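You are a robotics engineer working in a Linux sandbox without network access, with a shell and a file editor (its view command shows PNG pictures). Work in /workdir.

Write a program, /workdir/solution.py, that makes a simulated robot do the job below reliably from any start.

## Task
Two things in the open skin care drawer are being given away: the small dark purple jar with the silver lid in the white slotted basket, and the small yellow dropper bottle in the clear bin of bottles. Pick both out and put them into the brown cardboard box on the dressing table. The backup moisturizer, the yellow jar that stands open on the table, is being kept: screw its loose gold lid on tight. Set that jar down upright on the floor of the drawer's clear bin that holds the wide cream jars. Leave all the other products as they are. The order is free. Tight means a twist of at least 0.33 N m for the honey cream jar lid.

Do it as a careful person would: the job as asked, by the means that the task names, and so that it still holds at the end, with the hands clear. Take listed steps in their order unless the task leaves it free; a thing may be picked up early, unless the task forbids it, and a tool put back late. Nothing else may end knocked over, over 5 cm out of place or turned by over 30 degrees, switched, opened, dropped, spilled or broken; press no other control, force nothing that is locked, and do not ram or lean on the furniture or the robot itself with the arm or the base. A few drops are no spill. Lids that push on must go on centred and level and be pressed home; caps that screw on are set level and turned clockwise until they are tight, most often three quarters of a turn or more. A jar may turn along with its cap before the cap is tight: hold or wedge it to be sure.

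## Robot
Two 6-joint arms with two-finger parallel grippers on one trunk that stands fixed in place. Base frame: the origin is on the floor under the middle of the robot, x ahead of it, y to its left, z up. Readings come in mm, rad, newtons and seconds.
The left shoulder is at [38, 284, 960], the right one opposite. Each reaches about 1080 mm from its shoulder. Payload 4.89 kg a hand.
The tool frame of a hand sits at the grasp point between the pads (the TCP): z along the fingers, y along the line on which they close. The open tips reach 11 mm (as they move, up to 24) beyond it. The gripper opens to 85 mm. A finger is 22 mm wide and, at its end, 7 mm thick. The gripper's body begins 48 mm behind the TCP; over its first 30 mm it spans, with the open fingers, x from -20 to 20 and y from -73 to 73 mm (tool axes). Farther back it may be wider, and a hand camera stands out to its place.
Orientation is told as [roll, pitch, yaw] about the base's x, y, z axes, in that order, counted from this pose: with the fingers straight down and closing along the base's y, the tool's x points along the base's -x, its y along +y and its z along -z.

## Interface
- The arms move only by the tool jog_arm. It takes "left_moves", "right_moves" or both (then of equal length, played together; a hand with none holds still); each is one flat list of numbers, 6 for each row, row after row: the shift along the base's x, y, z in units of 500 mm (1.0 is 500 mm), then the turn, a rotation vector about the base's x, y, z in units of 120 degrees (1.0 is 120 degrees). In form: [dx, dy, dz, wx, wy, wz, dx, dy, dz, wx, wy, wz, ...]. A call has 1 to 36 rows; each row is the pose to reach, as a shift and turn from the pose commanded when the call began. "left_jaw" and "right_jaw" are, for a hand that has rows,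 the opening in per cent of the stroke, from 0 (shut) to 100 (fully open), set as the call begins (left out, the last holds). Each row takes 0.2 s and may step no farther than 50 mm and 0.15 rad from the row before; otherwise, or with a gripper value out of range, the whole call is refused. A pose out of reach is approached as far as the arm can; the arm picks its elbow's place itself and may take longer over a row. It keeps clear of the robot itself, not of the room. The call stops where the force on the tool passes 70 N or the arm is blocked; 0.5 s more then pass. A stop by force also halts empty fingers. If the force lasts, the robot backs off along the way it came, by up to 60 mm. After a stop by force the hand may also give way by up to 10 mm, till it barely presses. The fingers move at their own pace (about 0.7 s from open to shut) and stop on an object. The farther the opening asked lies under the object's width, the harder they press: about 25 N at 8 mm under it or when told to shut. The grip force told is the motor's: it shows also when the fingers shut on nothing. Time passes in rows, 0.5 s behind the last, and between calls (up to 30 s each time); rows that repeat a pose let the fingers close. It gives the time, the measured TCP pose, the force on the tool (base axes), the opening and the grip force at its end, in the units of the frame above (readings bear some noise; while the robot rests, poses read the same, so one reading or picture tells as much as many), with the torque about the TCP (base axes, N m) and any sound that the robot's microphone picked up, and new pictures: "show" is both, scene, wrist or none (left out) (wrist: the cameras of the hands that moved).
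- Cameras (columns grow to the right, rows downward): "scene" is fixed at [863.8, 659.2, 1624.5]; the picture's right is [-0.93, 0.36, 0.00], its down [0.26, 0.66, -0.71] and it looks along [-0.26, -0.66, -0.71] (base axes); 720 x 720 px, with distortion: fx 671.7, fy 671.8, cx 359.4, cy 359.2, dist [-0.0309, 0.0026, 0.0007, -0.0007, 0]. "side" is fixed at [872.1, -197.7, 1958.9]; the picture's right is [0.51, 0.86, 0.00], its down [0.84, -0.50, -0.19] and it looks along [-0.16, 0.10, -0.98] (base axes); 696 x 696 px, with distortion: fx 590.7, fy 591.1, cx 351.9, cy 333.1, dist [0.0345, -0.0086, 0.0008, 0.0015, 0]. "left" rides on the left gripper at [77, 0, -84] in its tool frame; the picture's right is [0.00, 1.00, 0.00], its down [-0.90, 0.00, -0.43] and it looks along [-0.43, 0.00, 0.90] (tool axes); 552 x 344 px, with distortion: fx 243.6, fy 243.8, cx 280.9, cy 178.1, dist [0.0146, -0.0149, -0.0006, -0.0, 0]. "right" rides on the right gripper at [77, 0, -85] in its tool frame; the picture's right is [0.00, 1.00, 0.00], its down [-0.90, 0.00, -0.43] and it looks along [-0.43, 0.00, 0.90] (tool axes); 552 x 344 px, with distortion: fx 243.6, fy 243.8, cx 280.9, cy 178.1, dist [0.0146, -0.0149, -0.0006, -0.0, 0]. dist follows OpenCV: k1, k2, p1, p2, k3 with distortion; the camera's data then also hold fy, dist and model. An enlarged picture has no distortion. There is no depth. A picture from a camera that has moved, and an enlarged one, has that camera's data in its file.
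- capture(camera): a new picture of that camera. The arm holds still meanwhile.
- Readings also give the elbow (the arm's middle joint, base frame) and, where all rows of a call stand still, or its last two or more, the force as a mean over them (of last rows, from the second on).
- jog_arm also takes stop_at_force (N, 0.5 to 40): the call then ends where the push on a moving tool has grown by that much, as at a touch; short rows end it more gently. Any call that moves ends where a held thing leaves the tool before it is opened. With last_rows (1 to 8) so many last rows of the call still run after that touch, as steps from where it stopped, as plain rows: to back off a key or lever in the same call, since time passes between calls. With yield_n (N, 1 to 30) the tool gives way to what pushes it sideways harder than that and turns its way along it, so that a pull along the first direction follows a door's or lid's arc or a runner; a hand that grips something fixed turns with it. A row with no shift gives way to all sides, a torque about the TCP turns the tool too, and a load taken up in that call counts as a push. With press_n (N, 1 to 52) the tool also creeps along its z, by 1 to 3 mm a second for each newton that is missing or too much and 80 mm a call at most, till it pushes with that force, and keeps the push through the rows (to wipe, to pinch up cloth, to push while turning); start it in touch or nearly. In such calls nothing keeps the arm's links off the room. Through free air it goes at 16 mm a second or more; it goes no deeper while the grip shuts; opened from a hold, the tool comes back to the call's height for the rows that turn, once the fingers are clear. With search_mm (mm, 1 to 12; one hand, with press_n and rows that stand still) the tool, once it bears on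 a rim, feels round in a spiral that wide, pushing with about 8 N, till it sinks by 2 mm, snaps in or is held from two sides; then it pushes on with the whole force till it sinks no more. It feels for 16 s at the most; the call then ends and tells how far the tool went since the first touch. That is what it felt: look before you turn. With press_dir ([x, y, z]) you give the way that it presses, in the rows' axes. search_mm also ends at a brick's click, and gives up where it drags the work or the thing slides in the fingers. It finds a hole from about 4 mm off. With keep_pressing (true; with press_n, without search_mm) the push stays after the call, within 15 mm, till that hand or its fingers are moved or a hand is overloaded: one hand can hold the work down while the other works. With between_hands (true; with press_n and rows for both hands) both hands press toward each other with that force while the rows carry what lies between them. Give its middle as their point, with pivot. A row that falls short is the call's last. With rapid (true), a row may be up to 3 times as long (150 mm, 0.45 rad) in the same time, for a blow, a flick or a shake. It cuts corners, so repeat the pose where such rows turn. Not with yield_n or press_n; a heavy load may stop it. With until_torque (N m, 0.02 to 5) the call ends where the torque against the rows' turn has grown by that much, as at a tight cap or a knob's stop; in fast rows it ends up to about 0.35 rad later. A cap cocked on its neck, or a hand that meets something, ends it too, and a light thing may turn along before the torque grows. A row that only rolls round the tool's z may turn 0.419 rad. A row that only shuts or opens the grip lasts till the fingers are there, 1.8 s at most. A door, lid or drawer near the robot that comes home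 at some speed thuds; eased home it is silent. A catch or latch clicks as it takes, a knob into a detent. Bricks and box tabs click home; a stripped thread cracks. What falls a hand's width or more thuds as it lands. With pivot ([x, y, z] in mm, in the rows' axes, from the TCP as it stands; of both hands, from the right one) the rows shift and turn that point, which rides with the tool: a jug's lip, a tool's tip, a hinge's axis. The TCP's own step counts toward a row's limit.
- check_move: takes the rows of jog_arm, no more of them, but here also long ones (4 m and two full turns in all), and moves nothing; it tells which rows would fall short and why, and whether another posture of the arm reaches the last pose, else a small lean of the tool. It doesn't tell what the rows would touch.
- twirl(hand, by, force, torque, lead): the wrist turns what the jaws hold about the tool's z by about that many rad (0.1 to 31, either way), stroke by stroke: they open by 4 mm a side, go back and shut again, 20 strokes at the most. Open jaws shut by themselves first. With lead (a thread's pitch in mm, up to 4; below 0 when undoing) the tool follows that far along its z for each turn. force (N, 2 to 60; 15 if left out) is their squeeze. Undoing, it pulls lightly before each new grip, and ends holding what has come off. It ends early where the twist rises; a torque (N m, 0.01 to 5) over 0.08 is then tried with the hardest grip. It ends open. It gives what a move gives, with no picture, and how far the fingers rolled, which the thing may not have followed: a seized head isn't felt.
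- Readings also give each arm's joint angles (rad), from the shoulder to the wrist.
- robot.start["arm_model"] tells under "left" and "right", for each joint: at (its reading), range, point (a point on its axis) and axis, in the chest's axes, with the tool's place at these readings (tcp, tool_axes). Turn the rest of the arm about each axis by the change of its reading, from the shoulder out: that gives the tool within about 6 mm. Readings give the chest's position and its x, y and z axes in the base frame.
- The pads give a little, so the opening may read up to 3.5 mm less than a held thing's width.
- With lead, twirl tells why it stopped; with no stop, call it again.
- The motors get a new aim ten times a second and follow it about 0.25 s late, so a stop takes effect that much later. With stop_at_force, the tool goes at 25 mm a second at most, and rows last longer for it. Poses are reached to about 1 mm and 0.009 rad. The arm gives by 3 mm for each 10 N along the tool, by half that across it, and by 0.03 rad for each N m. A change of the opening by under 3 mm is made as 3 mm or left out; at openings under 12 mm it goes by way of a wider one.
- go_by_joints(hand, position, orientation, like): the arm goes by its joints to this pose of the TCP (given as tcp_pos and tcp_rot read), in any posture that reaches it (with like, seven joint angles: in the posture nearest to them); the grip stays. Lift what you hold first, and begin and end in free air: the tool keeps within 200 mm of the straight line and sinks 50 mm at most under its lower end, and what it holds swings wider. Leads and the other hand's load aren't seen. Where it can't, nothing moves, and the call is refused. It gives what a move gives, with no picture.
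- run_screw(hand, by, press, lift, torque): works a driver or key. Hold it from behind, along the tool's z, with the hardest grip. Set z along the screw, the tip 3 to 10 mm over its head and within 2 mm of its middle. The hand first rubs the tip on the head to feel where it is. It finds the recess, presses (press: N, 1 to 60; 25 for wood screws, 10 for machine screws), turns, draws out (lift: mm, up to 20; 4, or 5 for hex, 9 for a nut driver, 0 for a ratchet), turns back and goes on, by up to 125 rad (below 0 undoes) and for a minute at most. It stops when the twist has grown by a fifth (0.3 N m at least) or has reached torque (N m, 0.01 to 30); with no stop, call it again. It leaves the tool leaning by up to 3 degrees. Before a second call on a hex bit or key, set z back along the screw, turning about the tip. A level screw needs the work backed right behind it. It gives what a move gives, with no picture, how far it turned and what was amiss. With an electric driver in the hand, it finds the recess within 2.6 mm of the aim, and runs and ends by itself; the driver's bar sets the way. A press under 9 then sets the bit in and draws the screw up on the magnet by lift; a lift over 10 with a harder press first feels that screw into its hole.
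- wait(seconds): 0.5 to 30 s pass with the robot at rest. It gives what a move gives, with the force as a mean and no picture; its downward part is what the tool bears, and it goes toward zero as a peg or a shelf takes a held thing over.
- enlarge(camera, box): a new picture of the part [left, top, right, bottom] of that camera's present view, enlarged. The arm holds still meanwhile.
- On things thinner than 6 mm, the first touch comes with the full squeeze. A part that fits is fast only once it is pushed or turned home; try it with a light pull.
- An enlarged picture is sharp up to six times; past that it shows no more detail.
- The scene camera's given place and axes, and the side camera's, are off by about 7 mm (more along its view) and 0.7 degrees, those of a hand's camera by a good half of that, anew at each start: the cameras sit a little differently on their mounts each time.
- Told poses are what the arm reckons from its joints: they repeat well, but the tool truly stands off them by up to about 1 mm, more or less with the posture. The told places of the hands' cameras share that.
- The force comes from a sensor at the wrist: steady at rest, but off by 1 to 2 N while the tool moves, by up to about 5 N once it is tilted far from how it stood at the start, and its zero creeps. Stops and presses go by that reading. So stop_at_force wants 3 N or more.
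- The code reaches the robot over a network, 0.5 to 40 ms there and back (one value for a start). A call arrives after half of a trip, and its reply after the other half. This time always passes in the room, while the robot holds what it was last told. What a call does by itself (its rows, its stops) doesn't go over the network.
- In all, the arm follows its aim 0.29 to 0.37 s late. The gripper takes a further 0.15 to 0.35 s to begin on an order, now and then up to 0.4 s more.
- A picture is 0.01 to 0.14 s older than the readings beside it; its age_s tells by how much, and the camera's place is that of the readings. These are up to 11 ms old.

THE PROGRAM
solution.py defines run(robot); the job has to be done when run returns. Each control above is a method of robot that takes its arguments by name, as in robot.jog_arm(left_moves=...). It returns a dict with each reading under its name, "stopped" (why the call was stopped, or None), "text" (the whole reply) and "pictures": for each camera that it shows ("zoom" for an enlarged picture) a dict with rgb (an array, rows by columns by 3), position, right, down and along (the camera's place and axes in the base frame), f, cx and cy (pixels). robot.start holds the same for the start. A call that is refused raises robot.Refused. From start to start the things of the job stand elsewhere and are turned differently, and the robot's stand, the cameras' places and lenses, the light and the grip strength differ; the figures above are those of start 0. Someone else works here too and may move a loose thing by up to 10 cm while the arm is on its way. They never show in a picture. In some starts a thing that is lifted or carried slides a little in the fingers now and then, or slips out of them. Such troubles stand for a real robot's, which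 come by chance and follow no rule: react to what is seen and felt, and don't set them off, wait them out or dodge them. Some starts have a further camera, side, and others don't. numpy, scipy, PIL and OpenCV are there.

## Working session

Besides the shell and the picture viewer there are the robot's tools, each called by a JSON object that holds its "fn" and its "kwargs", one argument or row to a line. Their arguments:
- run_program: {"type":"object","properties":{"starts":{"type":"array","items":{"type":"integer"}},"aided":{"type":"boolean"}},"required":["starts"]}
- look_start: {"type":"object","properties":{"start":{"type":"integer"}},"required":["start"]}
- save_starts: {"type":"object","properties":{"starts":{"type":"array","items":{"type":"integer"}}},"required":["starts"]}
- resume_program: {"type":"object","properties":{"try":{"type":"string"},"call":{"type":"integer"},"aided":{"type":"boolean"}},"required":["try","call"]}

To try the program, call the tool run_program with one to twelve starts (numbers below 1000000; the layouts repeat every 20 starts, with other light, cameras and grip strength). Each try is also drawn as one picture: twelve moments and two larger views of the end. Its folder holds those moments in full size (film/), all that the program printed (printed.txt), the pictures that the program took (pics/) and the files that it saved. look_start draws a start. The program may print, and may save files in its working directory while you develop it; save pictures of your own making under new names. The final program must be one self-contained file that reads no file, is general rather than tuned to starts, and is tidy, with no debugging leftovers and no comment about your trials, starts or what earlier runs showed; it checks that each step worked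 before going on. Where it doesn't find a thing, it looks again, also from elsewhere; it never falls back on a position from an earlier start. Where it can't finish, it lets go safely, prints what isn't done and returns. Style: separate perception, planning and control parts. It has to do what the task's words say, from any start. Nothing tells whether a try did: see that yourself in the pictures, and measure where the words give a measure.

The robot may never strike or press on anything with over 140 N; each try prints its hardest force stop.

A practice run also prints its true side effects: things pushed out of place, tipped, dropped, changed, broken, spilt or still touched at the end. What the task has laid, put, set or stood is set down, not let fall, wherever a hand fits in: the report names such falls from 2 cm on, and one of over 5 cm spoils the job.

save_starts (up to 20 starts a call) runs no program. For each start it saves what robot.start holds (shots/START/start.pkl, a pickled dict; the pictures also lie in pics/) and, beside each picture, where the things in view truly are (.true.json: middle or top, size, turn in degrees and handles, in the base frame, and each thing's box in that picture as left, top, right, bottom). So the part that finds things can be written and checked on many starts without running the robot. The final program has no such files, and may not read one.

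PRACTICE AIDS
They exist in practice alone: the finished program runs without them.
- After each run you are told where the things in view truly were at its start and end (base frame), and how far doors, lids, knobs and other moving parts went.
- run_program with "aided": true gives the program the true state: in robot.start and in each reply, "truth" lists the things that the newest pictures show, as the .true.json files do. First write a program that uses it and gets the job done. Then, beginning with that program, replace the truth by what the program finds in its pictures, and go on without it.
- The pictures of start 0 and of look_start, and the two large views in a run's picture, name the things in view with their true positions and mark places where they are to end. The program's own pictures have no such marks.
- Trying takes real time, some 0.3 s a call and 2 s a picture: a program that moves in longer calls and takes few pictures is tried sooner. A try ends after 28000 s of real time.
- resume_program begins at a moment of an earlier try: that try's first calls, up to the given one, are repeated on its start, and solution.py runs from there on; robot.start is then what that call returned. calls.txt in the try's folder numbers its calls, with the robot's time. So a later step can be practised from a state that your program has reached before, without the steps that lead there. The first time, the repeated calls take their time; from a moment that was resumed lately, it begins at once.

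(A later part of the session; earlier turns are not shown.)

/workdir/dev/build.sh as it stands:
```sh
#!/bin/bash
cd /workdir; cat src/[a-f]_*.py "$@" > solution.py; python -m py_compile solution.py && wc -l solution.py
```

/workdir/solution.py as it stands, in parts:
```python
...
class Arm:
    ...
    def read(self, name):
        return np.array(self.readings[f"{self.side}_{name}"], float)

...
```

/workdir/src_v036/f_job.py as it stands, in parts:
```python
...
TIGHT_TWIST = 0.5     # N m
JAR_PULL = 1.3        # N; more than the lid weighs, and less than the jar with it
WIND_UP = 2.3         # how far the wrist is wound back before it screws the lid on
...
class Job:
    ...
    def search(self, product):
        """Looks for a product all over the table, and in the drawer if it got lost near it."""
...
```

```bash
cd /workdir; sed -i 's/^JAR_PULL = 1.3 /JAR_PULL = 1.1 /' src/f_job.py; dev/build.sh; python - <<'E'
import ast,re,collections
s=open('solution.py').read(); t=ast.parse(s)
words=collections.Counter(re.findall(r'[A-Za-z_]\w*',s))
names=set()
for n in ast.walk(t):
    if isinstance(n,(ast.FunctionDef,ast.ClassDef)): names.add(n.name)
    elif isinstance(n,ast.Name) and isinstance(n.ctx,ast.Store): names.add(n.id)
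    elif isinstance(n,ast.alias): names.add((n.asname or n.name).split('.')[0])
    elif isinstance(n,ast.Attribute) and isinstance(n.ctx,ast.Store): names.add(n.attr)
print('once:',[n for n in names if words[n]<2])
for f in ast.walk(t):
    if isinstance(f,ast.FunctionDef):
        loads={n.id for n in ast.walk(f) if isinstance(n,ast.Name) and isinstance(n.ctx,ast.Load)}
        st={n.id for n in ast.walk(f) if isinstance(n,ast.Name) and isinstance(n.ctx,ast.Store)}|{a.arg for a in f.args.args}
        u=st-loads-{'_','self','cls'}
        if u: print(f.name,u)
print('long:',[i+1 for i,l in enumerate(s.split('\n')) if len(l)>100])
print([l for l in s.split('\n') if re.search(r'truth|open\(|pickle|trial|debug|start \d',l)])
E
grep -n "print(" solution.py; cp solution.py dev/solution_v037.py
```

```text
1523 solution.py
once: ['run']
long: []
[]
1228:        print(f"Trouble: {trouble}.")
1523:    print("Not done: " + "; ".join(undone) + "." if undone else "The job is done.")
```

{"fn": "run_program", "kwargs": {
  "starts": [217,218,219,220,221,222,223,224,225,226,227,228]
}}

```text
start 217: the program ran to its end; ended at 425 s after 150 calls; force stops 0; side effects: none; picture: runs/037_start217/film.png
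truly, at the start (base frame, mm): retinol cream jar middle [657.0, 179.0, 779.0], turned 0.0 degrees; give-away box middle [755.0, -293.0, 805.0], turned -2.0 degrees; glow oil bottle middle [717.0, 338.0, 757.0], turned -90.0 degrees; honey cream jar middle [823.0, 39.0, 780.0], turned 105.0 degrees; cream bin top [518.0, 335.0, 734.0], turned -90.0 degrees; day lotion bottle cap middle [681.0, 342.0, 813.0], turned -90.0 degrees; face mist bottle cap middle [695.0, 426.0, 801.0], turned -50.0 degrees; vitamin serum bottle cap middle [621.0, 283.0, 802.0], turned -90.0 degrees; night serum bottle cap middle [728.0, 425.0, 800.0], turned -60.0 degrees; peptide serum bottle dropper middle [668.0, 295.0, 783.0], turned -90.0 degrees; cleansing oil bottle cap middle [717.0, 385.0, 792.0], turned -70.0 degrees; cream spatula middle [550.0, 356.0, 780.0], turned -62.0 degrees; barrier cream jar lid middle [546.0, 415.0, 776.0], turned -90.0 degrees; essence bottle cap middle [665.0, 251.0, 809.0], turned -90.0 degrees; rose lotion bottle cap middle [569.0, 246.0, 807.0], turned -90.0 degrees; renewing serum bottle dropper middle [622.0, 248.0, 786.0], turned -90.0 degrees
truly, at the end (base frame, mm): retinol cream jar middle [733.0, -290.0, 785.0], turned -2.0 degrees; give-away box middle [755.0, -293.0, 805.0], turned -2.0 degrees; glow oil bottle middle [811.0, -290.0, 787.0], turned -113.0 degrees; honey cream jar middle [488.0, 372.0, 753.0], turned -83.0 degrees; cream bin top [518.0, 335.0, 734.0], turned -90.0 degrees; barrier cream jar lid middle [546.0, 415.0, 776.0], turned -90.0 degrees; honey cream jar lid middle [488.0, 372.0, 771.0], turned -23.0 degrees; cream spatula middle [550.0, 357.0, 780.0], turned -62.0 degrees; plumping cream jar lid middle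 [550.0, 357.0, 771.0], turned -90.0 degrees; neck cream jar lid middle [477.0, 260.0, 790.0], turned -90.0 degrees; rose lotion bottle cap middle [569.0, 246.0, 807.0], turned -90.0 degrees; day lotion bottle cap middle [681.0, 342.0, 813.0], turned -90.0 degrees; barrier cream jar middle [546.0, 415.0, 757.0], turned -90.0 degrees; vitamin serum bottle cap middle [621.0, 283.0, 802.0], turned -90.0 degrees; plumping cream jar middle [550.0, 357.0, 755.0], turned -90.0 degrees; face mist bottle cap middle [695.0, 426.0, 801.0], turned -50.0 degrees
truly, parts that move: skin care drawer slides from 0 (shut) to 445 (open) mm: 444.9 at the start, 444.9 to 444.9 on the way, 444.9 at the end
The job is done.

start 218: the program ran to its end; ended at 408 s after 148 calls; force stops 0; side effects: none; picture: runs/037_start218/film.png
truly, at the start (base frame, mm): retinol cream jar middle [707.0, 129.0, 779.0], turned 0.0 degrees; give-away box middle [778.0, -446.0, 805.0], turned -40.0 degrees; glow oil bottle middle [767.0, 288.0, 757.0], turned -90.0 degrees; honey cream jar middle [712.0, 8.0, 780.0], turned -87.0 degrees; cream bin top [568.0, 285.0, 734.0], turned -90.0 degrees; day lotion bottle cap middle [731.0, 292.0, 813.0], turned -90.0 degrees; vitamin serum bottle cap middle [671.0, 233.0, 802.0], turned -90.0 degrees; rose lotion bottle cap middle [619.0, 196.0, 807.0], turned -90.0 degrees; renewing serum bottle dropper middle [672.0, 197.0, 786.0], turned -90.0 degrees; essence bottle cap middle [715.0, 201.0, 809.0], turned -90.0 degrees; cream spatula middle [600.0, 306.0, 780.0], turned -62.0 degrees; peptide serum bottle dropper middle [718.0, 245.0, 783.0], turned -90.0 degrees; plumping cream jar lid middle [600.0, 306.0, 771.0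], turned -90.0 degrees; barrier cream jar lid middle [596.0, 365.0, 776.0], turned -90.0 degrees; neck cream jar lid middle [527.0, 210.0, 790.0], turned -90.0 degrees; face mist bottle cap middle [745.0, 376.0, 801.0], turned -50.0 degrees
truly, at the end (base frame, mm): retinol cream jar middle [757.0, -429.0, 785.0], turned 0.0 degrees; give-away box middle [778.0, -446.0, 805.0], turned -40.0 degrees; glow oil bottle middle [816.0, -477.0, 787.0], turned -145.0 degrees; honey cream jar middle [539.0, 326.0, 753.0], turned 85.0 degrees; cream bin top [568.0, 285.0, 734.0], turned -90.0 degrees; barrier cream jar lid middle [596.0, 365.0, 776.0], turned -90.0 degrees; honey cream jar lid middle [539.0, 326.0, 771.0], turned -112.0 degrees; cream spatula middle [600.0, 306.0, 780.0], turned -62.0 degrees; plumping cream jar lid middle [600.0, 306.0, 771.0], turned -90.0 degrees; barrier cream jar middle [596.0, 365.0, 757.0], turned -90.0 degrees; neck cream jar lid middle [527.0, 210.0, 790.0], turned -90.0 degrees; plumping cream jar middle [600.0, 306.0, 755.0], turned -90.0 degrees; cream bin middle [568.0, 285.0, 757.0], turned -90.0 degrees; rose lotion bottle cap middle [619.0, 196.0, 807.0], turned -90.0 degrees; day lotion bottle cap middle [731.0, 292.0, 813.0], turned -90.0 degrees; vitamin serum bottle cap middle [671.0, 233.0, 802.0], turned -90.0 degrees
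truly, parts that move: skin care drawer slides from 0 (shut) to 445 (open) mm: 445 at the start, 445 to 445 on the way, 445 at the end
The job is done.

start 219: the program ran to its end; ended at 448 s after 159 calls; force stops 0; side effects: none; picture: runs/037_start219/film.png
truly, at the start (base frame, mm): retinol cream jar middle [707.0, 179.0, 779.0], turned 0.0 degrees; give-away box middle [789.0, -418.0, 805.0], turned -106.0 degrees; glow oil bottle middle [767.0, 338.0, 757.0], turned -90.0 degrees; honey cream jar middle [738.0, -52.0, 780.0], turned -14.0 degrees; cream bin top [568.0, 335.0, 734.0], turned -90.0 degrees; rose lotion bottle cap middle [619.0, 246.0, 807.0], turned -90.0 degrees; neck cream jar lid middle [527.0, 260.0, 790.0], turned -90.0 degrees; vitamin serum bottle cap middle [671.0, 283.0, 802.0], turned -90.0 degrees; renewing serum bottle dropper middle [672.0, 247.0, 786.0], turned -90.0 degrees; cream spatula middle [600.0, 356.0, 780.0], turned -62.0 degrees; essence bottle cap middle [715.0, 251.0, 809.0], turned -90.0 degrees; neck cream jar middle [527.0, 260.0, 764.0], turned -90.0 degrees; plumping cream jar lid middle [600.0, 356.0, 771.0], turned -90.0 degrees; day lotion bottle cap middle [731.0, 342.0, 813.0], turned -90.0 degrees; rose lotion bottle middle [619.0, 246.0, 768.0], turned -90.0 degrees; peptide serum bottle dropper middle [718.0, 295.0, 783.0], turned -90.0 degrees
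truly, at the end (base frame, mm): retinol cream jar middle [782.0, -428.0, 785.0], turned 0.0 degrees; give-away box middle [789.0, -418.0, 805.0], turned -106.0 degrees; glow oil bottle middle [803.0, -355.0, 787.0], turned -29.0 degrees; honey cream jar middle [535.0, 373.0, 753.0], turned 171.0 degrees; cream bin top [568.0, 335.0, 734.0], turned -90.0 degrees; honey cream jar lid middle [535.0, 373.0, 771.0], turned -117.0 degrees; barrier cream jar lid middle [596.0, 415.0, 776.0], turned -90.0 degrees; cream spatula middle [600.0, 356.0, 780.0], turned -62.0 degrees; neck cream jar lid middle [527.0, 260.0, 790.0], turned -90.0 degrees; plumping cream jar lid middle [600.0, 356.0, 771.0], turned -90.0 degrees; barrier cream jar middle [596.0, 415.0, 757.0], turned -90.0 degrees; rose lotion bottle cap middle [619.0, 246.0, 807.0], turned -90.0 degrees; plumping cream jar middle [600.0, 356.0, 755.0], turned -90.0 degrees; vitamin serum bottle cap middle [671.0, 283.0, 802.0], turned -90.0 degrees; cream bin middle [568.0, 335.0, 757.0], turned -90.0 degrees; neck cream jar middle [527.0, 260.0, 764.0], turned -90.0 degrees
truly, parts that move: skin care drawer slides from 0 (shut) to 445 (open) mm: 445 at the start, 445 to 445 on the way, 445 at the end
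The job is done.

start 220: the program ran to its end; ended at 490 s after 177 calls; force stops 0; side effects: none; picture: runs/037_start220/film.png
truly, at the start (base frame, mm): retinol cream jar middle [757.0, 129.0, 779.0], turned 0.0 degrees; give-away box middle [865.0, -458.0, 805.0], turned 96.0 degrees; glow oil bottle middle [817.0, 288.0, 757.0], turned -90.0 degrees; honey cream jar middle [925.0, -64.0, 780.0], turned -29.0 degrees; cream bin top [618.0, 285.0, 734.0], turned -90.0 degrees; neck cream jar lid middle [577.0, 210.0, 790.0], turned -90.0 degrees; rose lotion bottle cap middle [669.0, 196.0, 807.0], turned -90.0 degrees; renewing serum bottle dropper middle [722.0, 197.0, 786.0], turned -90.0 degrees; vitamin serum bottle cap middle [721.0, 233.0, 802.0], turned -90.0 degrees; neck cream jar middle [577.0, 210.0, 764.0], turned -90.0 degrees; cream spatula middle [650.0, 306.0, 780.0], turned -62.0 degrees; rose lotion bottle middle [669.0, 196.0, 768.0], turned -90.0 degrees; lip scrub jar lid middle [692.0, 147.0, 775.0], turned 111.0 degrees; essence bottle cap middle [765.0, 201.0, 809.0], turned -90.0 degrees; lip shine stick middle [596.0, 157.0, 750.0], turned 92.0 degrees; lip care stick middle [587.0, 141.0, 750.0], turned -96.0 degrees
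truly, at the end (base frame, mm): retinol cream jar middle [862.0, -452.0, 785.0], turned -6.0 degrees; give-away box middle [865.0, -458.0, 805.0], turned 96.0 degrees; glow oil bottle middle [881.0, -519.0, 787.0], turned 172.0 degrees; honey cream jar middle [587.0, 322.0, 753.0], turned 141.0 degrees; cream bin top [618.0, 285.0, 734.0], turned -90.0 degrees; honey cream jar lid middle [587.0, 322.0, 771.0], turned -130.0 degrees; barrier cream jar lid middle [646.0, 365.0, 776.0], turned -90.0 degrees; cream spatula middle [650.0, 306.0, 780.0], turned -62.0 degrees; plumping cream jar lid middle [650.0, 306.0, 771.0], turned -90.0 degrees; neck cream jar lid middle [577.0, 210.0, 790.0], turned -90.0 degrees; barrier cream jar middle [646.0, 365.0, 757.0], turned -90.0 degrees; plumping cream jar middle [650.0, 306.0, 755.0], turned -90.0 degrees; cream bin middle [618.0, 285.0, 757.0], turned -90.0 degrees; neck cream jar middle [577.0, 210.0, 764.0], turned -90.0 degrees; rose lotion bottle cap middle [669.0, 196.0, 807.0], turned -90.0 degrees; vitamin serum bottle cap middle [721.0, 233.0, 802.0], turned -90.0 degrees
truly, parts that move: skin care drawer slides from 0 (shut) to 445 (open) mm: 445 at the start, 445 to 445 on the way, 445 at the end
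Trouble: the yellow dropper bottle slipped out of the fingers.
The job is done.

start 221: the program ran to its end; ended at 603 s after 221 calls; force stops 0; side effects: none; picture: runs/037_start221/film.png
truly, at the start (base frame, mm): retinol cream jar middle [707.0, 229.0, 779.0], turned 0.0 degrees; give-away box middle [802.0, -458.0, 805.0], turned 120.0 degrees; glow oil bottle middle [767.0, 388.0, 757.0], turned -90.0 degrees; honey cream jar middle [811.0, 96.0, 780.0], turned -59.0 degrees; cream bin top [568.0, 385.0, 734.0], turned -90.0 degrees; rose lotion bottle cap middle [619.0, 296.0, 807.0], turned -90.0 degrees; neck cream jar lid middle [527.0, 310.0, 790.0], turned -90.0 degrees; vitamin serum bottle cap middle [671.0, 333.0, 802.0], turned -90.0 degrees; renewing serum bottle dropper middle [672.0, 298.0, 786.0], turned -90.0 degrees; essence bottle cap middle [715.0, 301.0, 809.0], turned -90.0 degrees; day lotion bottle cap middle [731.0, 392.0, 813.0], turned -90.0 degrees; cream spatula middle [600.0, 406.0, 780.0], turned -62.0 degrees; peptide serum bottle dropper middle [718.0, 345.0, 783.0], turned -90.0 degrees; plumping cream jar lid middle [600.0, 406.0, 771.0], turned -90.0 degrees; neck cream jar middle [527.0, 310.0, 764.0], turned -90.0 degrees; rose lotion bottle middle [619.0, 296.0, 768.0], turned -90.0 degrees
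truly, at the end (base frame, mm): retinol cream jar middle [804.0, -463.0, 785.0], turned 26.0 degrees; give-away box middle [802.0, -458.0, 805.0], turned 120.0 degrees; glow oil bottle middle [789.0, -387.0, 787.0], turned -162.0 degrees; honey cream jar middle [537.0, 423.0, 753.0], turned 111.0 degrees; cream bin top [568.0, 385.0, 734.0], turned -90.0 degrees; neck cream jar lid middle [527.0, 310.0, 790.0], turned -90.0 degrees; honey cream jar lid middle [537.0, 423.0, 771.0], turned -125.0 degrees; cream spatula middle [600.0, 407.0, 780.0], turned -62.0 degrees; rose lotion bottle cap middle [619.0, 296.0, 807.0], turned -90.0 degrees; barrier cream jar lid middle [596.0, 465.0, 776.0], turned -90.0 degrees; plumping cream jar lid middle [600.0, 407.0, 771.0], turned -90.0 degrees; vitamin serum bottle cap middle [671.0, 333.0, 802.0], turned -90.0 degrees; neck cream jar middle [527.0, 310.0, 764.0], turned -90.0 degrees; barrier cream jar middle [596.0, 465.0, 757.0], turned -90.0 degrees; plumping cream jar middle [600.0, 407.0, 755.0], turned -90.0 degrees; cream bin middle [568.0, 385.0, 757.0], turned -90.0 degrees
truly, parts that move: skin care drawer slides from 0 (shut) to 445 (open) mm: 445 at the start, 444.8 to 445 on the way, 444.8 at the end
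Trouble: the open jar is no longer where it was.
Trouble: the closed jar slipped out of the fingers.
Trouble: the purple jar slipped out of the fingers.
Trouble: the yellow dropper bottle slipped out of the fingers.
The job is done.

start 222: the program ran to its end; ended at 658 s after 247 calls; force stops 0; side effects: none; picture: runs/037_start222/film.png
truly, at the start (base frame, mm): retinol cream jar middle [657.0, 129.0, 779.0], turned 0.0 degrees; give-away box middle [712.0, -501.0, 805.0], turned 108.0 degrees; glow oil bottle middle [717.0, 288.0, 757.0], turned -90.0 degrees; honey cream jar middle [669.0, -162.0, 780.0], turned 115.0 degrees; cream bin top [518.0, 285.0, 734.0], turned -90.0 degrees; rose lotion bottle cap middle [569.0, 196.0, 807.0], turned -90.0 degrees; renewing serum bottle dropper middle [622.0, 197.0, 786.0], turned -90.0 degrees; vitamin serum bottle cap middle [621.0, 233.0, 802.0], turned -90.0 degrees; neck cream jar lid middle [477.0, 210.0, 790.0], turned -90.0 degrees; essence bottle cap middle [665.0, 201.0, 809.0], turned -90.0 degrees; lip scrub jar lid middle [592.0, 147.0, 775.0], turned 111.0 degrees; retinol cream jar lid middle [657.0, 129.0, 794.0], turned 0.0 degrees; rose lotion bottle middle [569.0, 196.0, 768.0], turned -90.0 degrees; peptide serum bottle dropper middle [668.0, 245.0, 783.0], turned -90.0 degrees; day lotion bottle cap middle [681.0, 292.0, 813.0], turned -90.0 degrees; neck cream jar middle [477.0, 210.0, 764.0], turned -90.0 degrees
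truly, at the end (base frame, mm): retinol cream jar middle [709.0, -475.0, 785.0], turned -24.0 degrees; give-away box middle [712.0, -501.0, 805.0], turned 108.0 degrees; glow oil bottle middle [730.0, -549.0, 787.0], turned -179.0 degrees; honey cream jar middle [487.0, 321.0, 753.0], turned -30.0 degrees; cream bin top [518.0, 285.0, 734.0], turned -90.0 degrees; barrier cream jar lid middle [546.0, 365.0, 776.0], turned -90.0 degrees; honey cream jar lid middle [487.0, 321.0, 771.0], turned 53.0 degrees; cream spatula middle [550.0, 306.0, 780.0], turned -62.0 degrees; plumping cream jar lid middle [550.0, 306.0, 771.0], turned -90.0 degrees; barrier cream jar middle [546.0, 365.0, 757.0], turned -90.0 degrees; face mist bottle cap middle [695.0, 376.0, 801.0], turned -50.0 degrees; day lotion bottle cap middle [681.0, 292.0, 813.0], turned -90.0 degrees; plumping cream jar middle [550.0, 306.0, 755.0], turned -90.0 degrees; neck cream jar lid middle [477.0, 210.0, 790.0], turned -90.0 degrees; vitamin serum bottle cap middle [621.0, 233.0, 802.0], turned -90.0 degrees; retinol cream jar lid middle [709.0, -475.0, 799.0], turned -24.0 degrees
truly, parts that move: skin care drawer slides from 0 (shut) to 445 (open) mm: 444.9 at the start, 444.9 to 444.9 on the way, 444.9 at the end
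Trouble: the gold lid slipped out of the fingers.
Trouble: the closed jar slipped out of the fingers.
Trouble: the purple jar slipped out of the fingers.
Trouble: the fingers did not close freely on something 42 mm wide.
Trouble: the yellow dropper bottle slipped out of the fingers.
The job is done.

start 223: the program ran to its end; ended at 420 s after 148 calls; force stops 0; side effects: none; picture: runs/037_start223/film.png
truly, at the start (base frame, mm): retinol cream jar middle [657.0, 129.0, 779.0], turned 0.0 degrees; give-away box middle [739.0, -546.0, 805.0], turned -18.0 degrees; glow oil bottle middle [717.0, 288.0, 757.0], turned -90.0 degrees; honey cream jar middle [871.0, -181.0, 780.0], turned -176.0 degrees; cream bin top [518.0, 285.0, 734.0], turned -90.0 degrees; rose lotion bottle cap middle [569.0, 196.0, 807.0], turned -90.0 degrees; renewing serum bottle dropper middle [622.0, 197.0, 786.0], turned -90.0 degrees; vitamin serum bottle cap middle [621.0, 233.0, 802.0], turned -90.0 degrees; neck cream jar lid middle [477.0, 210.0, 790.0], turned -90.0 degrees; essence bottle cap middle [665.0, 201.0, 809.0], turned -90.0 degrees; lip scrub jar lid middle [592.0, 147.0, 775.0], turned 111.0 degrees; retinol cream jar lid middle [657.0, 129.0, 794.0], turned 0.0 degrees; rose lotion bottle middle [569.0, 196.0, 768.0], turned -90.0 degrees; peptide serum bottle dropper middle [668.0, 245.0, 783.0], turned -90.0 degrees; day lotion bottle cap middle [681.0, 292.0, 813.0], turned -90.0 degrees; lip scrub jar middle [596.0, 145.0, 763.0], turned 111.0 degrees
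truly, at the end (base frame, mm): retinol cream jar middle [712.0, -536.0, 785.0], turned -55.0 degrees; give-away box middle [739.0, -546.0, 805.0], turned -18.0 degrees; glow oil bottle middle [790.0, -555.0, 787.0], turned -122.0 degrees; honey cream jar middle [485.0, 321.0, 753.0], turned 10.0 degrees; cream bin top [518.0, 285.0, 734.0], turned -90.0 degrees; barrier cream jar lid middle [546.0, 365.0, 776.0], turned -90.0 degrees; honey cream jar lid middle [485.0, 321.0, 771.0], turned -116.0 degrees; cream spatula middle [550.0, 306.0, 780.0], turned -62.0 degrees; plumping cream jar lid middle [550.0, 306.0, 771.0], turned -90.0 degrees; barrier cream jar middle [546.0, 365.0, 757.0], turned -90.0 degrees; face mist bottle cap middle [695.0, 376.0, 801.0], turned -50.0 degrees; day lotion bottle cap middle [681.0, 292.0, 813.0], turned -90.0 degrees; plumping cream jar middle [550.0, 306.0, 755.0], turned -90.0 degrees; neck cream jar lid middle [477.0, 210.0, 790.0], turned -90.0 degrees; vitamin serum bottle cap middle [621.0, 233.0, 802.0], turned -90.0 degrees; rose lotion bottle cap middle [569.0, 196.0, 807.0], turned -90.0 degrees
truly, parts that move: skin care drawer slides from 0 (shut) to 445 (open) mm: 444.9 at the start, 444.9 to 444.9 on the way, 444.9 at the end
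The job is done.

start 224: the program ran to its end; ended at 446 s after 159 calls; force stops 0; side effects: none; picture: runs/037_start224/film.png
truly, at the start (base frame, mm): retinol cream jar middle [707.0, 229.0, 779.0], turned 0.0 degrees; give-away box middle [787.0, -427.0, 805.0], turned -119.0 degrees; glow oil bottle middle [767.0, 388.0, 757.0], turned -90.0 degrees; honey cream jar middle [854.0, 68.0, 780.0], turned 100.0 degrees; cream bin top [568.0, 385.0, 734.0], turned -90.0 degrees; rose lotion bottle cap middle [619.0, 296.0, 807.0], turned -90.0 degrees; neck cream jar lid middle [527.0, 310.0, 790.0], turned -90.0 degrees; renewing serum bottle dropper middle [672.0, 298.0, 786.0], turned -90.0 degrees; vitamin serum bottle cap middle [671.0, 333.0, 802.0], turned -90.0 degrees; essence bottle cap middle [715.0, 301.0, 809.0], turned -90.0 degrees; lip scrub jar lid middle [642.0, 247.0, 775.0], turned 111.0 degrees; retinol cream jar lid middle [707.0, 229.0, 794.0], turned 0.0 degrees; rose lotion bottle middle [619.0, 296.0, 768.0], turned -90.0 degrees; neck cream jar middle [527.0, 310.0, 764.0], turned -90.0 degrees; peptide serum bottle dropper middle [718.0, 345.0, 783.0], turned -90.0 degrees; lip scrub jar middle [646.0, 245.0, 763.0], turned 111.0 degrees
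truly, at the end (base frame, mm): retinol cream jar middle [785.0, -417.0, 785.0], turned -11.0 degrees; give-away box middle [787.0, -427.0, 805.0], turned -119.0 degrees; glow oil bottle middle [758.0, -485.0, 787.0], turned 102.0 degrees; honey cream jar middle [535.0, 423.0, 753.0], turned -86.0 degrees; cream bin top [568.0, 385.0, 734.0], turned -90.0 degrees; neck cream jar lid middle [527.0, 310.0, 790.0], turned -90.0 degrees; honey cream jar lid middle [535.0, 423.0, 771.0], turned -124.0 degrees; cream spatula middle [600.0, 407.0, 780.0], turned -62.0 degrees; rose lotion bottle cap middle [619.0, 296.0, 807.0], turned -90.0 degrees; barrier cream jar lid middle [596.0, 465.0, 776.0], turned -90.0 degrees; plumping cream jar lid middle [600.0, 407.0, 771.0], turned -90.0 degrees; vitamin serum bottle cap middle [671.0, 333.0, 802.0], turned -90.0 degrees; neck cream jar middle [527.0, 310.0, 764.0], turned -90.0 degrees; barrier cream jar middle [596.0, 465.0, 757.0], turned -90.0 degrees; plumping cream jar middle [600.0, 407.0, 755.0], turned -90.0 degrees; cream bin middle [568.0, 385.0, 757.0], turned -90.0 degrees
truly, parts that move: skin care drawer slides from 0 (shut) to 445 (open) mm: 445 at the start, 445 to 445 on the way, 445 at the end
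The job is done.

start 225: the program ran to its end; ended at 438 s after 159 calls; force stops 0; side effects: none; picture: runs/037_start225/film.png
truly, at the start (base frame, mm): retinol cream jar middle [657.0, 229.0, 779.0], turned 0.0 degrees; give-away box middle [767.0, -434.0, 805.0], turned -73.0 degrees; glow oil bottle middle [717.0, 388.0, 757.0], turned -90.0 degrees; honey cream jar middle [670.0, 71.0, 780.0], turned 45.0 degrees; cream bin top [518.0, 385.0, 734.0], turned -90.0 degrees; rose lotion bottle cap middle [569.0, 296.0, 807.0], turned -90.0 degrees; vitamin serum bottle cap middle [621.0, 333.0, 802.0], turned -90.0 degrees; neck cream jar lid middle [477.0, 310.0, 790.0], turned -90.0 degrees; renewing serum bottle dropper middle [622.0, 298.0, 786.0], turned -90.0 degrees; cream spatula middle [550.0, 406.0, 780.0], turned -62.0 degrees; day lotion bottle cap middle [681.0, 392.0, 813.0], turned -90.0 degrees; essence bottle cap middle [665.0, 301.0, 809.0], turned -90.0 degrees; plumping cream jar lid middle [550.0, 406.0, 771.0], turned -90.0 degrees; peptide serum bottle dropper middle [668.0, 345.0, 783.0], turned -90.0 degrees; barrier cream jar lid middle [546.0, 465.0, 776.0], turned -90.0 degrees; neck cream jar middle [477.0, 310.0, 764.0], turned -90.0 degrees
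truly, at the end (base frame, mm): retinol cream jar middle [764.0, -432.0, 785.0], turned -6.0 degrees; give-away box middle [767.0, -434.0, 805.0], turned -73.0 degrees; glow oil bottle middle [805.0, -491.0, 787.0], turned -155.0 degrees; honey cream jar middle [484.0, 421.0, 753.0], turned -133.0 degrees; cream bin top [518.0, 385.0, 734.0], turned -90.0 degrees; rose lotion bottle cap middle [569.0, 296.0, 807.0], turned -90.0 degrees; cream spatula middle [550.0, 407.0, 780.0], turned -62.0 degrees; neck cream jar lid middle [477.0, 310.0, 790.0], turned -90.0 degrees; honey cream jar lid middle [484.0, 421.0, 771.0], turned -110.0 degrees; barrier cream jar lid middle [546.0, 465.0, 776.0], turned -90.0 degrees; plumping cream jar lid middle [550.0, 406.0, 771.0], turned -90.0 degrees; vitamin serum bottle cap middle [621.0, 333.0, 802.0], turned -90.0 degrees; day lotion bottle cap middle [681.0, 392.0, 813.0], turned -90.0 degrees; renewing serum bottle dropper middle [622.0, 298.0, 786.0], turned -90.0 degrees; barrier cream jar middle [546.0, 465.0, 757.0], turned -90.0 degrees; plumping cream jar middle [550.0, 406.0, 755.0], turned -90.0 degrees
truly, parts that move: skin care drawer slides from 0 (shut) to 445 (open) mm: 444.9 at the start, 444.9 to 444.9 on the way, 444.9 at the end
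The job is done.

start 226: the program ran to its end; ended at 419 s after 148 calls; force stops 0; side effects: none; picture: runs/037_start226/film.png
truly, at the start (base frame, mm): retinol cream jar middle [707.0, 129.0, 779.0], turned 0.0 degrees; give-away box middle [793.0, -500.0, 805.0], turned 52.0 degrees; glow oil bottle middle [767.0, 288.0, 757.0], turned -90.0 degrees; honey cream jar middle [750.0, -104.0, 780.0], turned -10.0 degrees; cream bin top [568.0, 285.0, 734.0], turned -90.0 degrees; rose lotion bottle cap middle [619.0, 196.0, 807.0], turned -90.0 degrees; renewing serum bottle dropper middle [672.0, 197.0, 786.0], turned -90.0 degrees; vitamin serum bottle cap middle [671.0, 233.0, 802.0], turned -90.0 degrees; neck cream jar lid middle [527.0, 210.0, 790.0], turned -90.0 degrees; essence bottle cap middle [715.0, 201.0, 809.0], turned -90.0 degrees; lip scrub jar lid middle [642.0, 147.0, 775.0], turned 111.0 degrees; day lotion bottle cap middle [731.0, 292.0, 813.0], turned -90.0 degrees; peptide serum bottle dropper middle [718.0, 245.0, 783.0], turned -90.0 degrees; retinol cream jar lid middle [707.0, 129.0, 794.0], turned 0.0 degrees; rose lotion bottle middle [619.0, 196.0, 768.0], turned -90.0 degrees; cream spatula middle [600.0, 306.0, 780.0], turned -62.0 degrees
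truly, at the end (base frame, mm): retinol cream jar middle [791.0, -498.0, 785.0], turned -5.0 degrees; give-away box middle [793.0, -500.0, 805.0], turned 52.0 degrees; glow oil bottle middle [822.0, -436.0, 787.0], turned -55.0 degrees; honey cream jar middle [536.0, 321.0, 753.0], turned 169.0 degrees; cream bin top [568.0, 285.0, 734.0], turned -90.0 degrees; barrier cream jar lid middle [596.0, 365.0, 776.0], turned -90.0 degrees; honey cream jar lid middle [536.0, 321.0, 771.0], turned -117.0 degrees; cream spatula middle [600.0, 306.0, 780.0], turned -62.0 degrees; plumping cream jar lid middle [600.0, 306.0, 771.0], turned -90.0 degrees; barrier cream jar middle [596.0, 365.0, 757.0], turned -90.0 degrees; neck cream jar lid middle [527.0, 210.0, 790.0], turned -90.0 degrees; plumping cream jar middle [600.0, 306.0, 755.0], turned -90.0 degrees; cream bin middle [568.0, 285.0, 757.0], turned -90.0 degrees; rose lotion bottle cap middle [619.0, 196.0, 807.0], turned -90.0 degrees; day lotion bottle cap middle [731.0, 292.0, 813.0], turned -90.0 degrees; vitamin serum bottle cap middle [671.0, 233.0, 802.0], turned -90.0 degrees
truly, parts that move: skin care drawer slides from 0 (shut) to 445 (open) mm: 445 at the start, 445 to 445 on the way, 445 at the end
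The job is done.

start 227: the program ran to its end; ended at 415 s after 149 calls; force stops 0; side effects: none; picture: runs/037_start227/film.png
truly, at the start (base frame, mm): retinol cream jar middle [657.0, 179.0, 779.0], turned 0.0 degrees; give-away box middle [756.0, -476.0, 805.0], turned 93.0 degrees; glow oil bottle middle [717.0, 338.0, 757.0], turned -90.0 degrees; honey cream jar middle [753.0, 72.0, 780.0], turned -167.0 degrees; cream bin top [518.0, 335.0, 734.0], turned -90.0 degrees; day lotion bottle cap middle [681.0, 342.0, 813.0], turned -90.0 degrees; vitamin serum bottle cap middle [621.0, 283.0, 802.0], turned -90.0 degrees; essence bottle cap middle [665.0, 251.0, 809.0], turned -90.0 degrees; peptide serum bottle dropper middle [668.0, 295.0, 783.0], turned -90.0 degrees; renewing serum bottle dropper middle [622.0, 248.0, 786.0], turned -90.0 degrees; rose lotion bottle cap middle [569.0, 246.0, 807.0], turned -90.0 degrees; face mist bottle cap middle [695.0, 426.0, 801.0], turned -50.0 degrees; cleansing oil bottle cap middle [717.0, 385.0, 792.0], turned -70.0 degrees; night serum bottle cap middle [728.0, 425.0, 800.0], turned -60.0 degrees; cream spatula middle [550.0, 356.0, 780.0], turned -62.0 degrees; glow oil bottle dropper middle [717.0, 338.0, 774.0], turned -90.0 degrees
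truly, at the end (base frame, mm): retinol cream jar middle [757.0, -480.0, 785.0], turned -43.0 degrees; give-away box middle [756.0, -476.0, 805.0], turned 93.0 degrees; glow oil bottle middle [754.0, -408.0, 787.0], turned -38.0 degrees; honey cream jar middle [485.0, 373.0, 753.0], turned 3.0 degrees; cream bin top [518.0, 335.0, 734.0], turned -90.0 degrees; barrier cream jar lid middle [546.0, 415.0, 776.0], turned -90.0 degrees; honey cream jar lid middle [485.0, 373.0, 771.0], turned -125.0 degrees; cream spatula middle [550.0, 356.0, 780.0], turned -62.0 degrees; plumping cream jar lid middle [550.0, 356.0, 771.0], turned -90.0 degrees; neck cream jar lid middle [477.0, 260.0, 790.0], turned -90.0 degrees; rose lotion bottle cap middle [569.0, 246.0, 807.0], turned -90.0 degrees; day lotion bottle cap middle [681.0, 342.0, 813.0], turned -90.0 degrees; barrier cream jar middle [546.0, 415.0, 757.0], turned -90.0 degrees; vitamin serum bottle cap middle [621.0, 283.0, 802.0], turned -90.0 degrees; plumping cream jar middle [550.0, 356.0, 755.0], turned -90.0 degrees; face mist bottle cap middle [695.0, 426.0, 801.0], turned -50.0 degrees
truly, parts that move: skin care drawer slides from 0 (shut) to 445 (open) mm: 444.9 at the start, 444.9 to 444.9 on the way, 444.9 at the end
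The job is done.

start 228: the program ran to its end; ended at 444 s after 159 calls; force stops 0; side effects: none; picture: runs/037_start228/film.png
truly, at the start (base frame, mm): retinol cream jar middle [707.0, 229.0, 779.0], turned 0.0 degrees; give-away box middle [769.0, -339.0, 805.0], turned -81.0 degrees; glow oil bottle middle [767.0, 388.0, 757.0], turned -90.0 degrees; honey cream jar middle [731.0, 8.0, 780.0], turned -106.0 degrees; cream bin top [568.0, 385.0, 734.0], turned -90.0 degrees; rose lotion bottle cap middle [619.0, 296.0, 807.0], turned -90.0 degrees; neck cream jar lid middle [527.0, 310.0, 790.0], turned -90.0 degrees; renewing serum bottle dropper middle [672.0, 298.0, 786.0], turned -90.0 degrees; vitamin serum bottle cap middle [671.0, 333.0, 802.0], turned -90.0 degrees; neck cream jar middle [527.0, 310.0, 764.0], turned -90.0 degrees; lip scrub jar lid middle [642.0, 247.0, 775.0], turned 111.0 degrees; long lip serum pen middle [559.0, 216.0, 753.0], turned -93.0 degrees; lip care stick middle [537.0, 241.0, 750.0], turned -96.0 degrees; lip shine stick middle [546.0, 257.0, 750.0], turned 92.0 degrees; essence bottle cap middle [715.0, 301.0, 809.0], turned -90.0 degrees; lip care stick cap middle [561.0, 239.0, 749.0], turned -96.0 degrees
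truly, at the end (base frame, mm): retinol cream jar middle [765.0, -316.0, 785.0], turned -39.0 degrees; give-away box middle [769.0, -339.0, 805.0], turned -81.0 degrees; glow oil bottle middle [778.0, -394.0, 787.0], turned 143.0 degrees; honey cream jar middle [536.0, 422.0, 753.0], turned 70.0 degrees; cream bin top [568.0, 385.0, 734.0], turned -90.0 degrees; neck cream jar lid middle [527.0, 310.0, 790.0], turned -90.0 degrees; honey cream jar lid middle [536.0, 422.0, 771.0], turned -126.0 degrees; cream spatula middle [600.0, 407.0, 780.0], turned -62.0 degrees; rose lotion bottle cap middle [619.0, 296.0, 807.0], turned -90.0 degrees; barrier cream jar lid middle [596.0, 465.0, 776.0], turned -90.0 degrees; plumping cream jar lid middle [600.0, 406.0, 771.0], turned -90.0 degrees; vitamin serum bottle cap middle [671.0, 333.0, 802.0], turned -90.0 degrees; neck cream jar middle [527.0, 310.0, 764.0], turned -90.0 degrees; barrier cream jar middle [596.0, 465.0, 757.0], turned -90.0 degrees; plumping cream jar middle [600.0, 406.0, 755.0], turned -90.0 degrees; cream bin middle [568.0, 385.0, 757.0], turned -90.0 degrees
truly, parts that move: skin care drawer slides from 0 (shut) to 445 (open) mm: 444.9 at the start, 444.9 to 444.9 on the way, 444.9 at the end
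The job is done.
```

View /workdir/runs/037_start222/film.png

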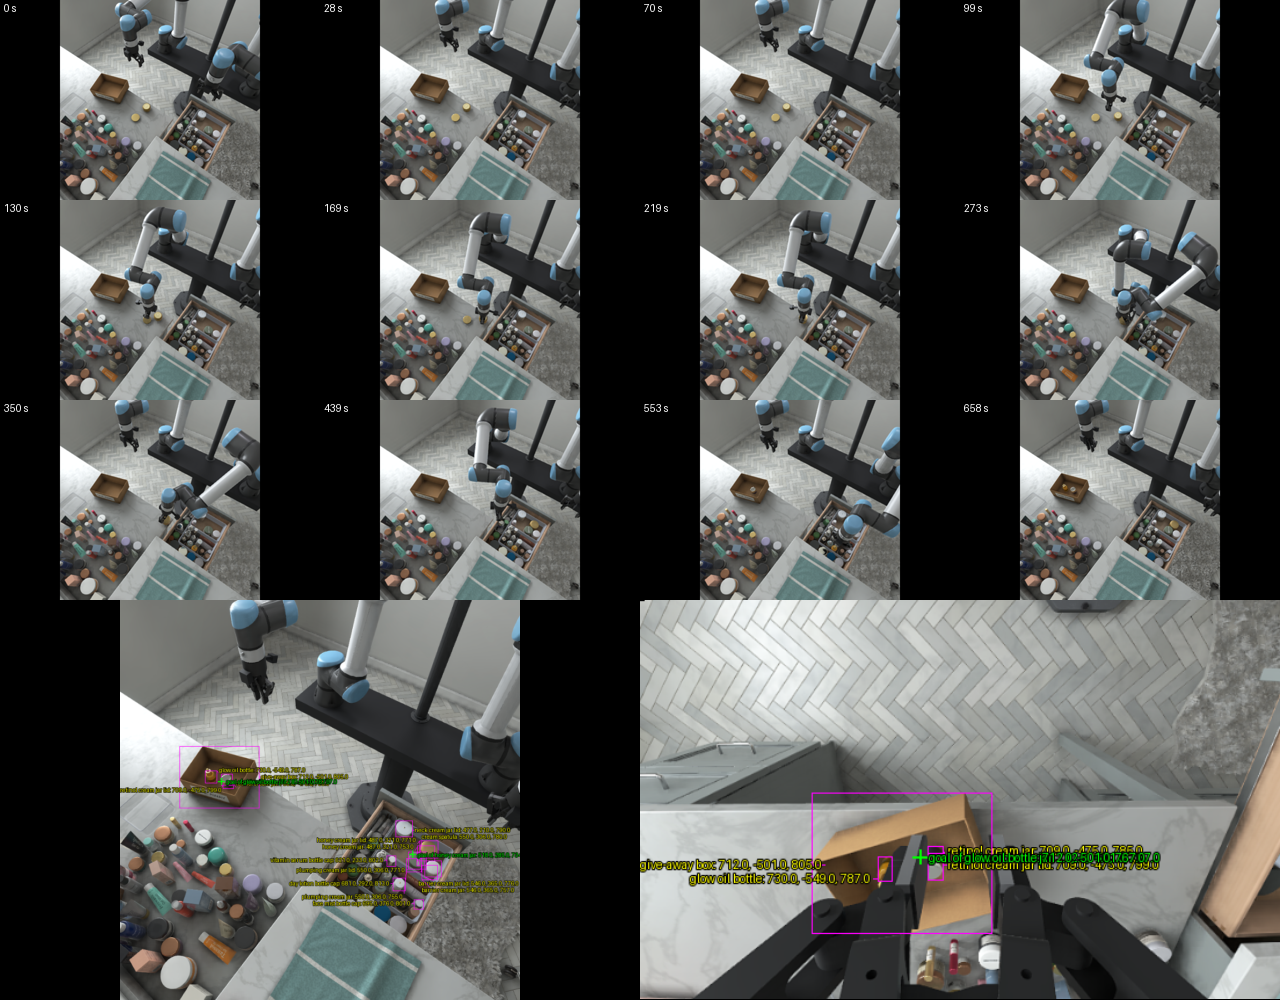

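```bash
cd /workdir; ls runs/037_start222; grep -n -i "torque" runs/037_start222/calls.txt | cut -c1-300; head -3 runs/037_start222/calls.txt | cut -c1-300; for s in 145 153 155; do grep -B1 "left.*until_torque" runs/036_start$s/log.txt | sed -E 's/^([0-9]+) [0-9.]+ left [0-9]+ (\{[^}]*\}) \[[^]]*\] (\[[^]]*\]).* T (\[[^]]*\])/\1 \2 \3 T \4/' | cut -c1-250; done
```

```text
calls.txt
film
film.png
pics
printed.txt
solution.py
1 3.1 s jog_arm
2 6.6 s jog_arm
3 6.6 s capture
75 {'left_jaw': 62.35} [ 0.86 -0.01  0.  ] T [-0.1  -0.13 -0.02]
76 {'until_torque': 0.5} [-0.34  0.01  0.  ] T [ 0.09 -0.06  0.01]
--
79 {'left_jaw': 62.35} [ 0.85 -0.01  0.  ] T [ 0.   -0.08 -0.01]
80 {'until_torque': 0.5} [ 0.34 -0.    0.  ] T [ 0.04 -0.08 -0.12] stopped in row 15 (left hand): the torque grew by the amount asked; the commanded pose is now the measured one
75 {'left_jaw': 62.35} [0.85 0.   0.  ] T [ 0.11 -0.02  0.02]
76 {'until_torque': 0.5} [-0.33 -0.01  0.  ] T [0.05 0.01 0.46]
--
79 {'left_jaw': 62.35} [ 0.86 -0.   -0.  ] T [0.39 0.3  0.02]
80 {'until_torque': 0.5} [ 0.76 -0.    0.  ] T [ 0.09  0.09 -0.31] stopped in row 4 (left hand): the torque grew by the amount asked; the commanded pose is now the measured one
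107 {'left_jaw': 62.35} [ 0.86 -0.01  0.  ] T [0.08 0.07 0.  ]
108 {'until_torque': 0.5} [-0.33  0.    0.  ] T [0.04 0.   0.41]
--
111 {'left_jaw': 62.35} [ 0.86 -0.   -0.  ] T [ 0.05  0.04 -0.03]
112 {'until_torque': 0.5} [ 0.7 -0.  -0. ] T [ 0.1   0.02 -0.06] stopped in row 5 (left hand): the torque grew by the amount asked; the commanded pose is now the measured one
```

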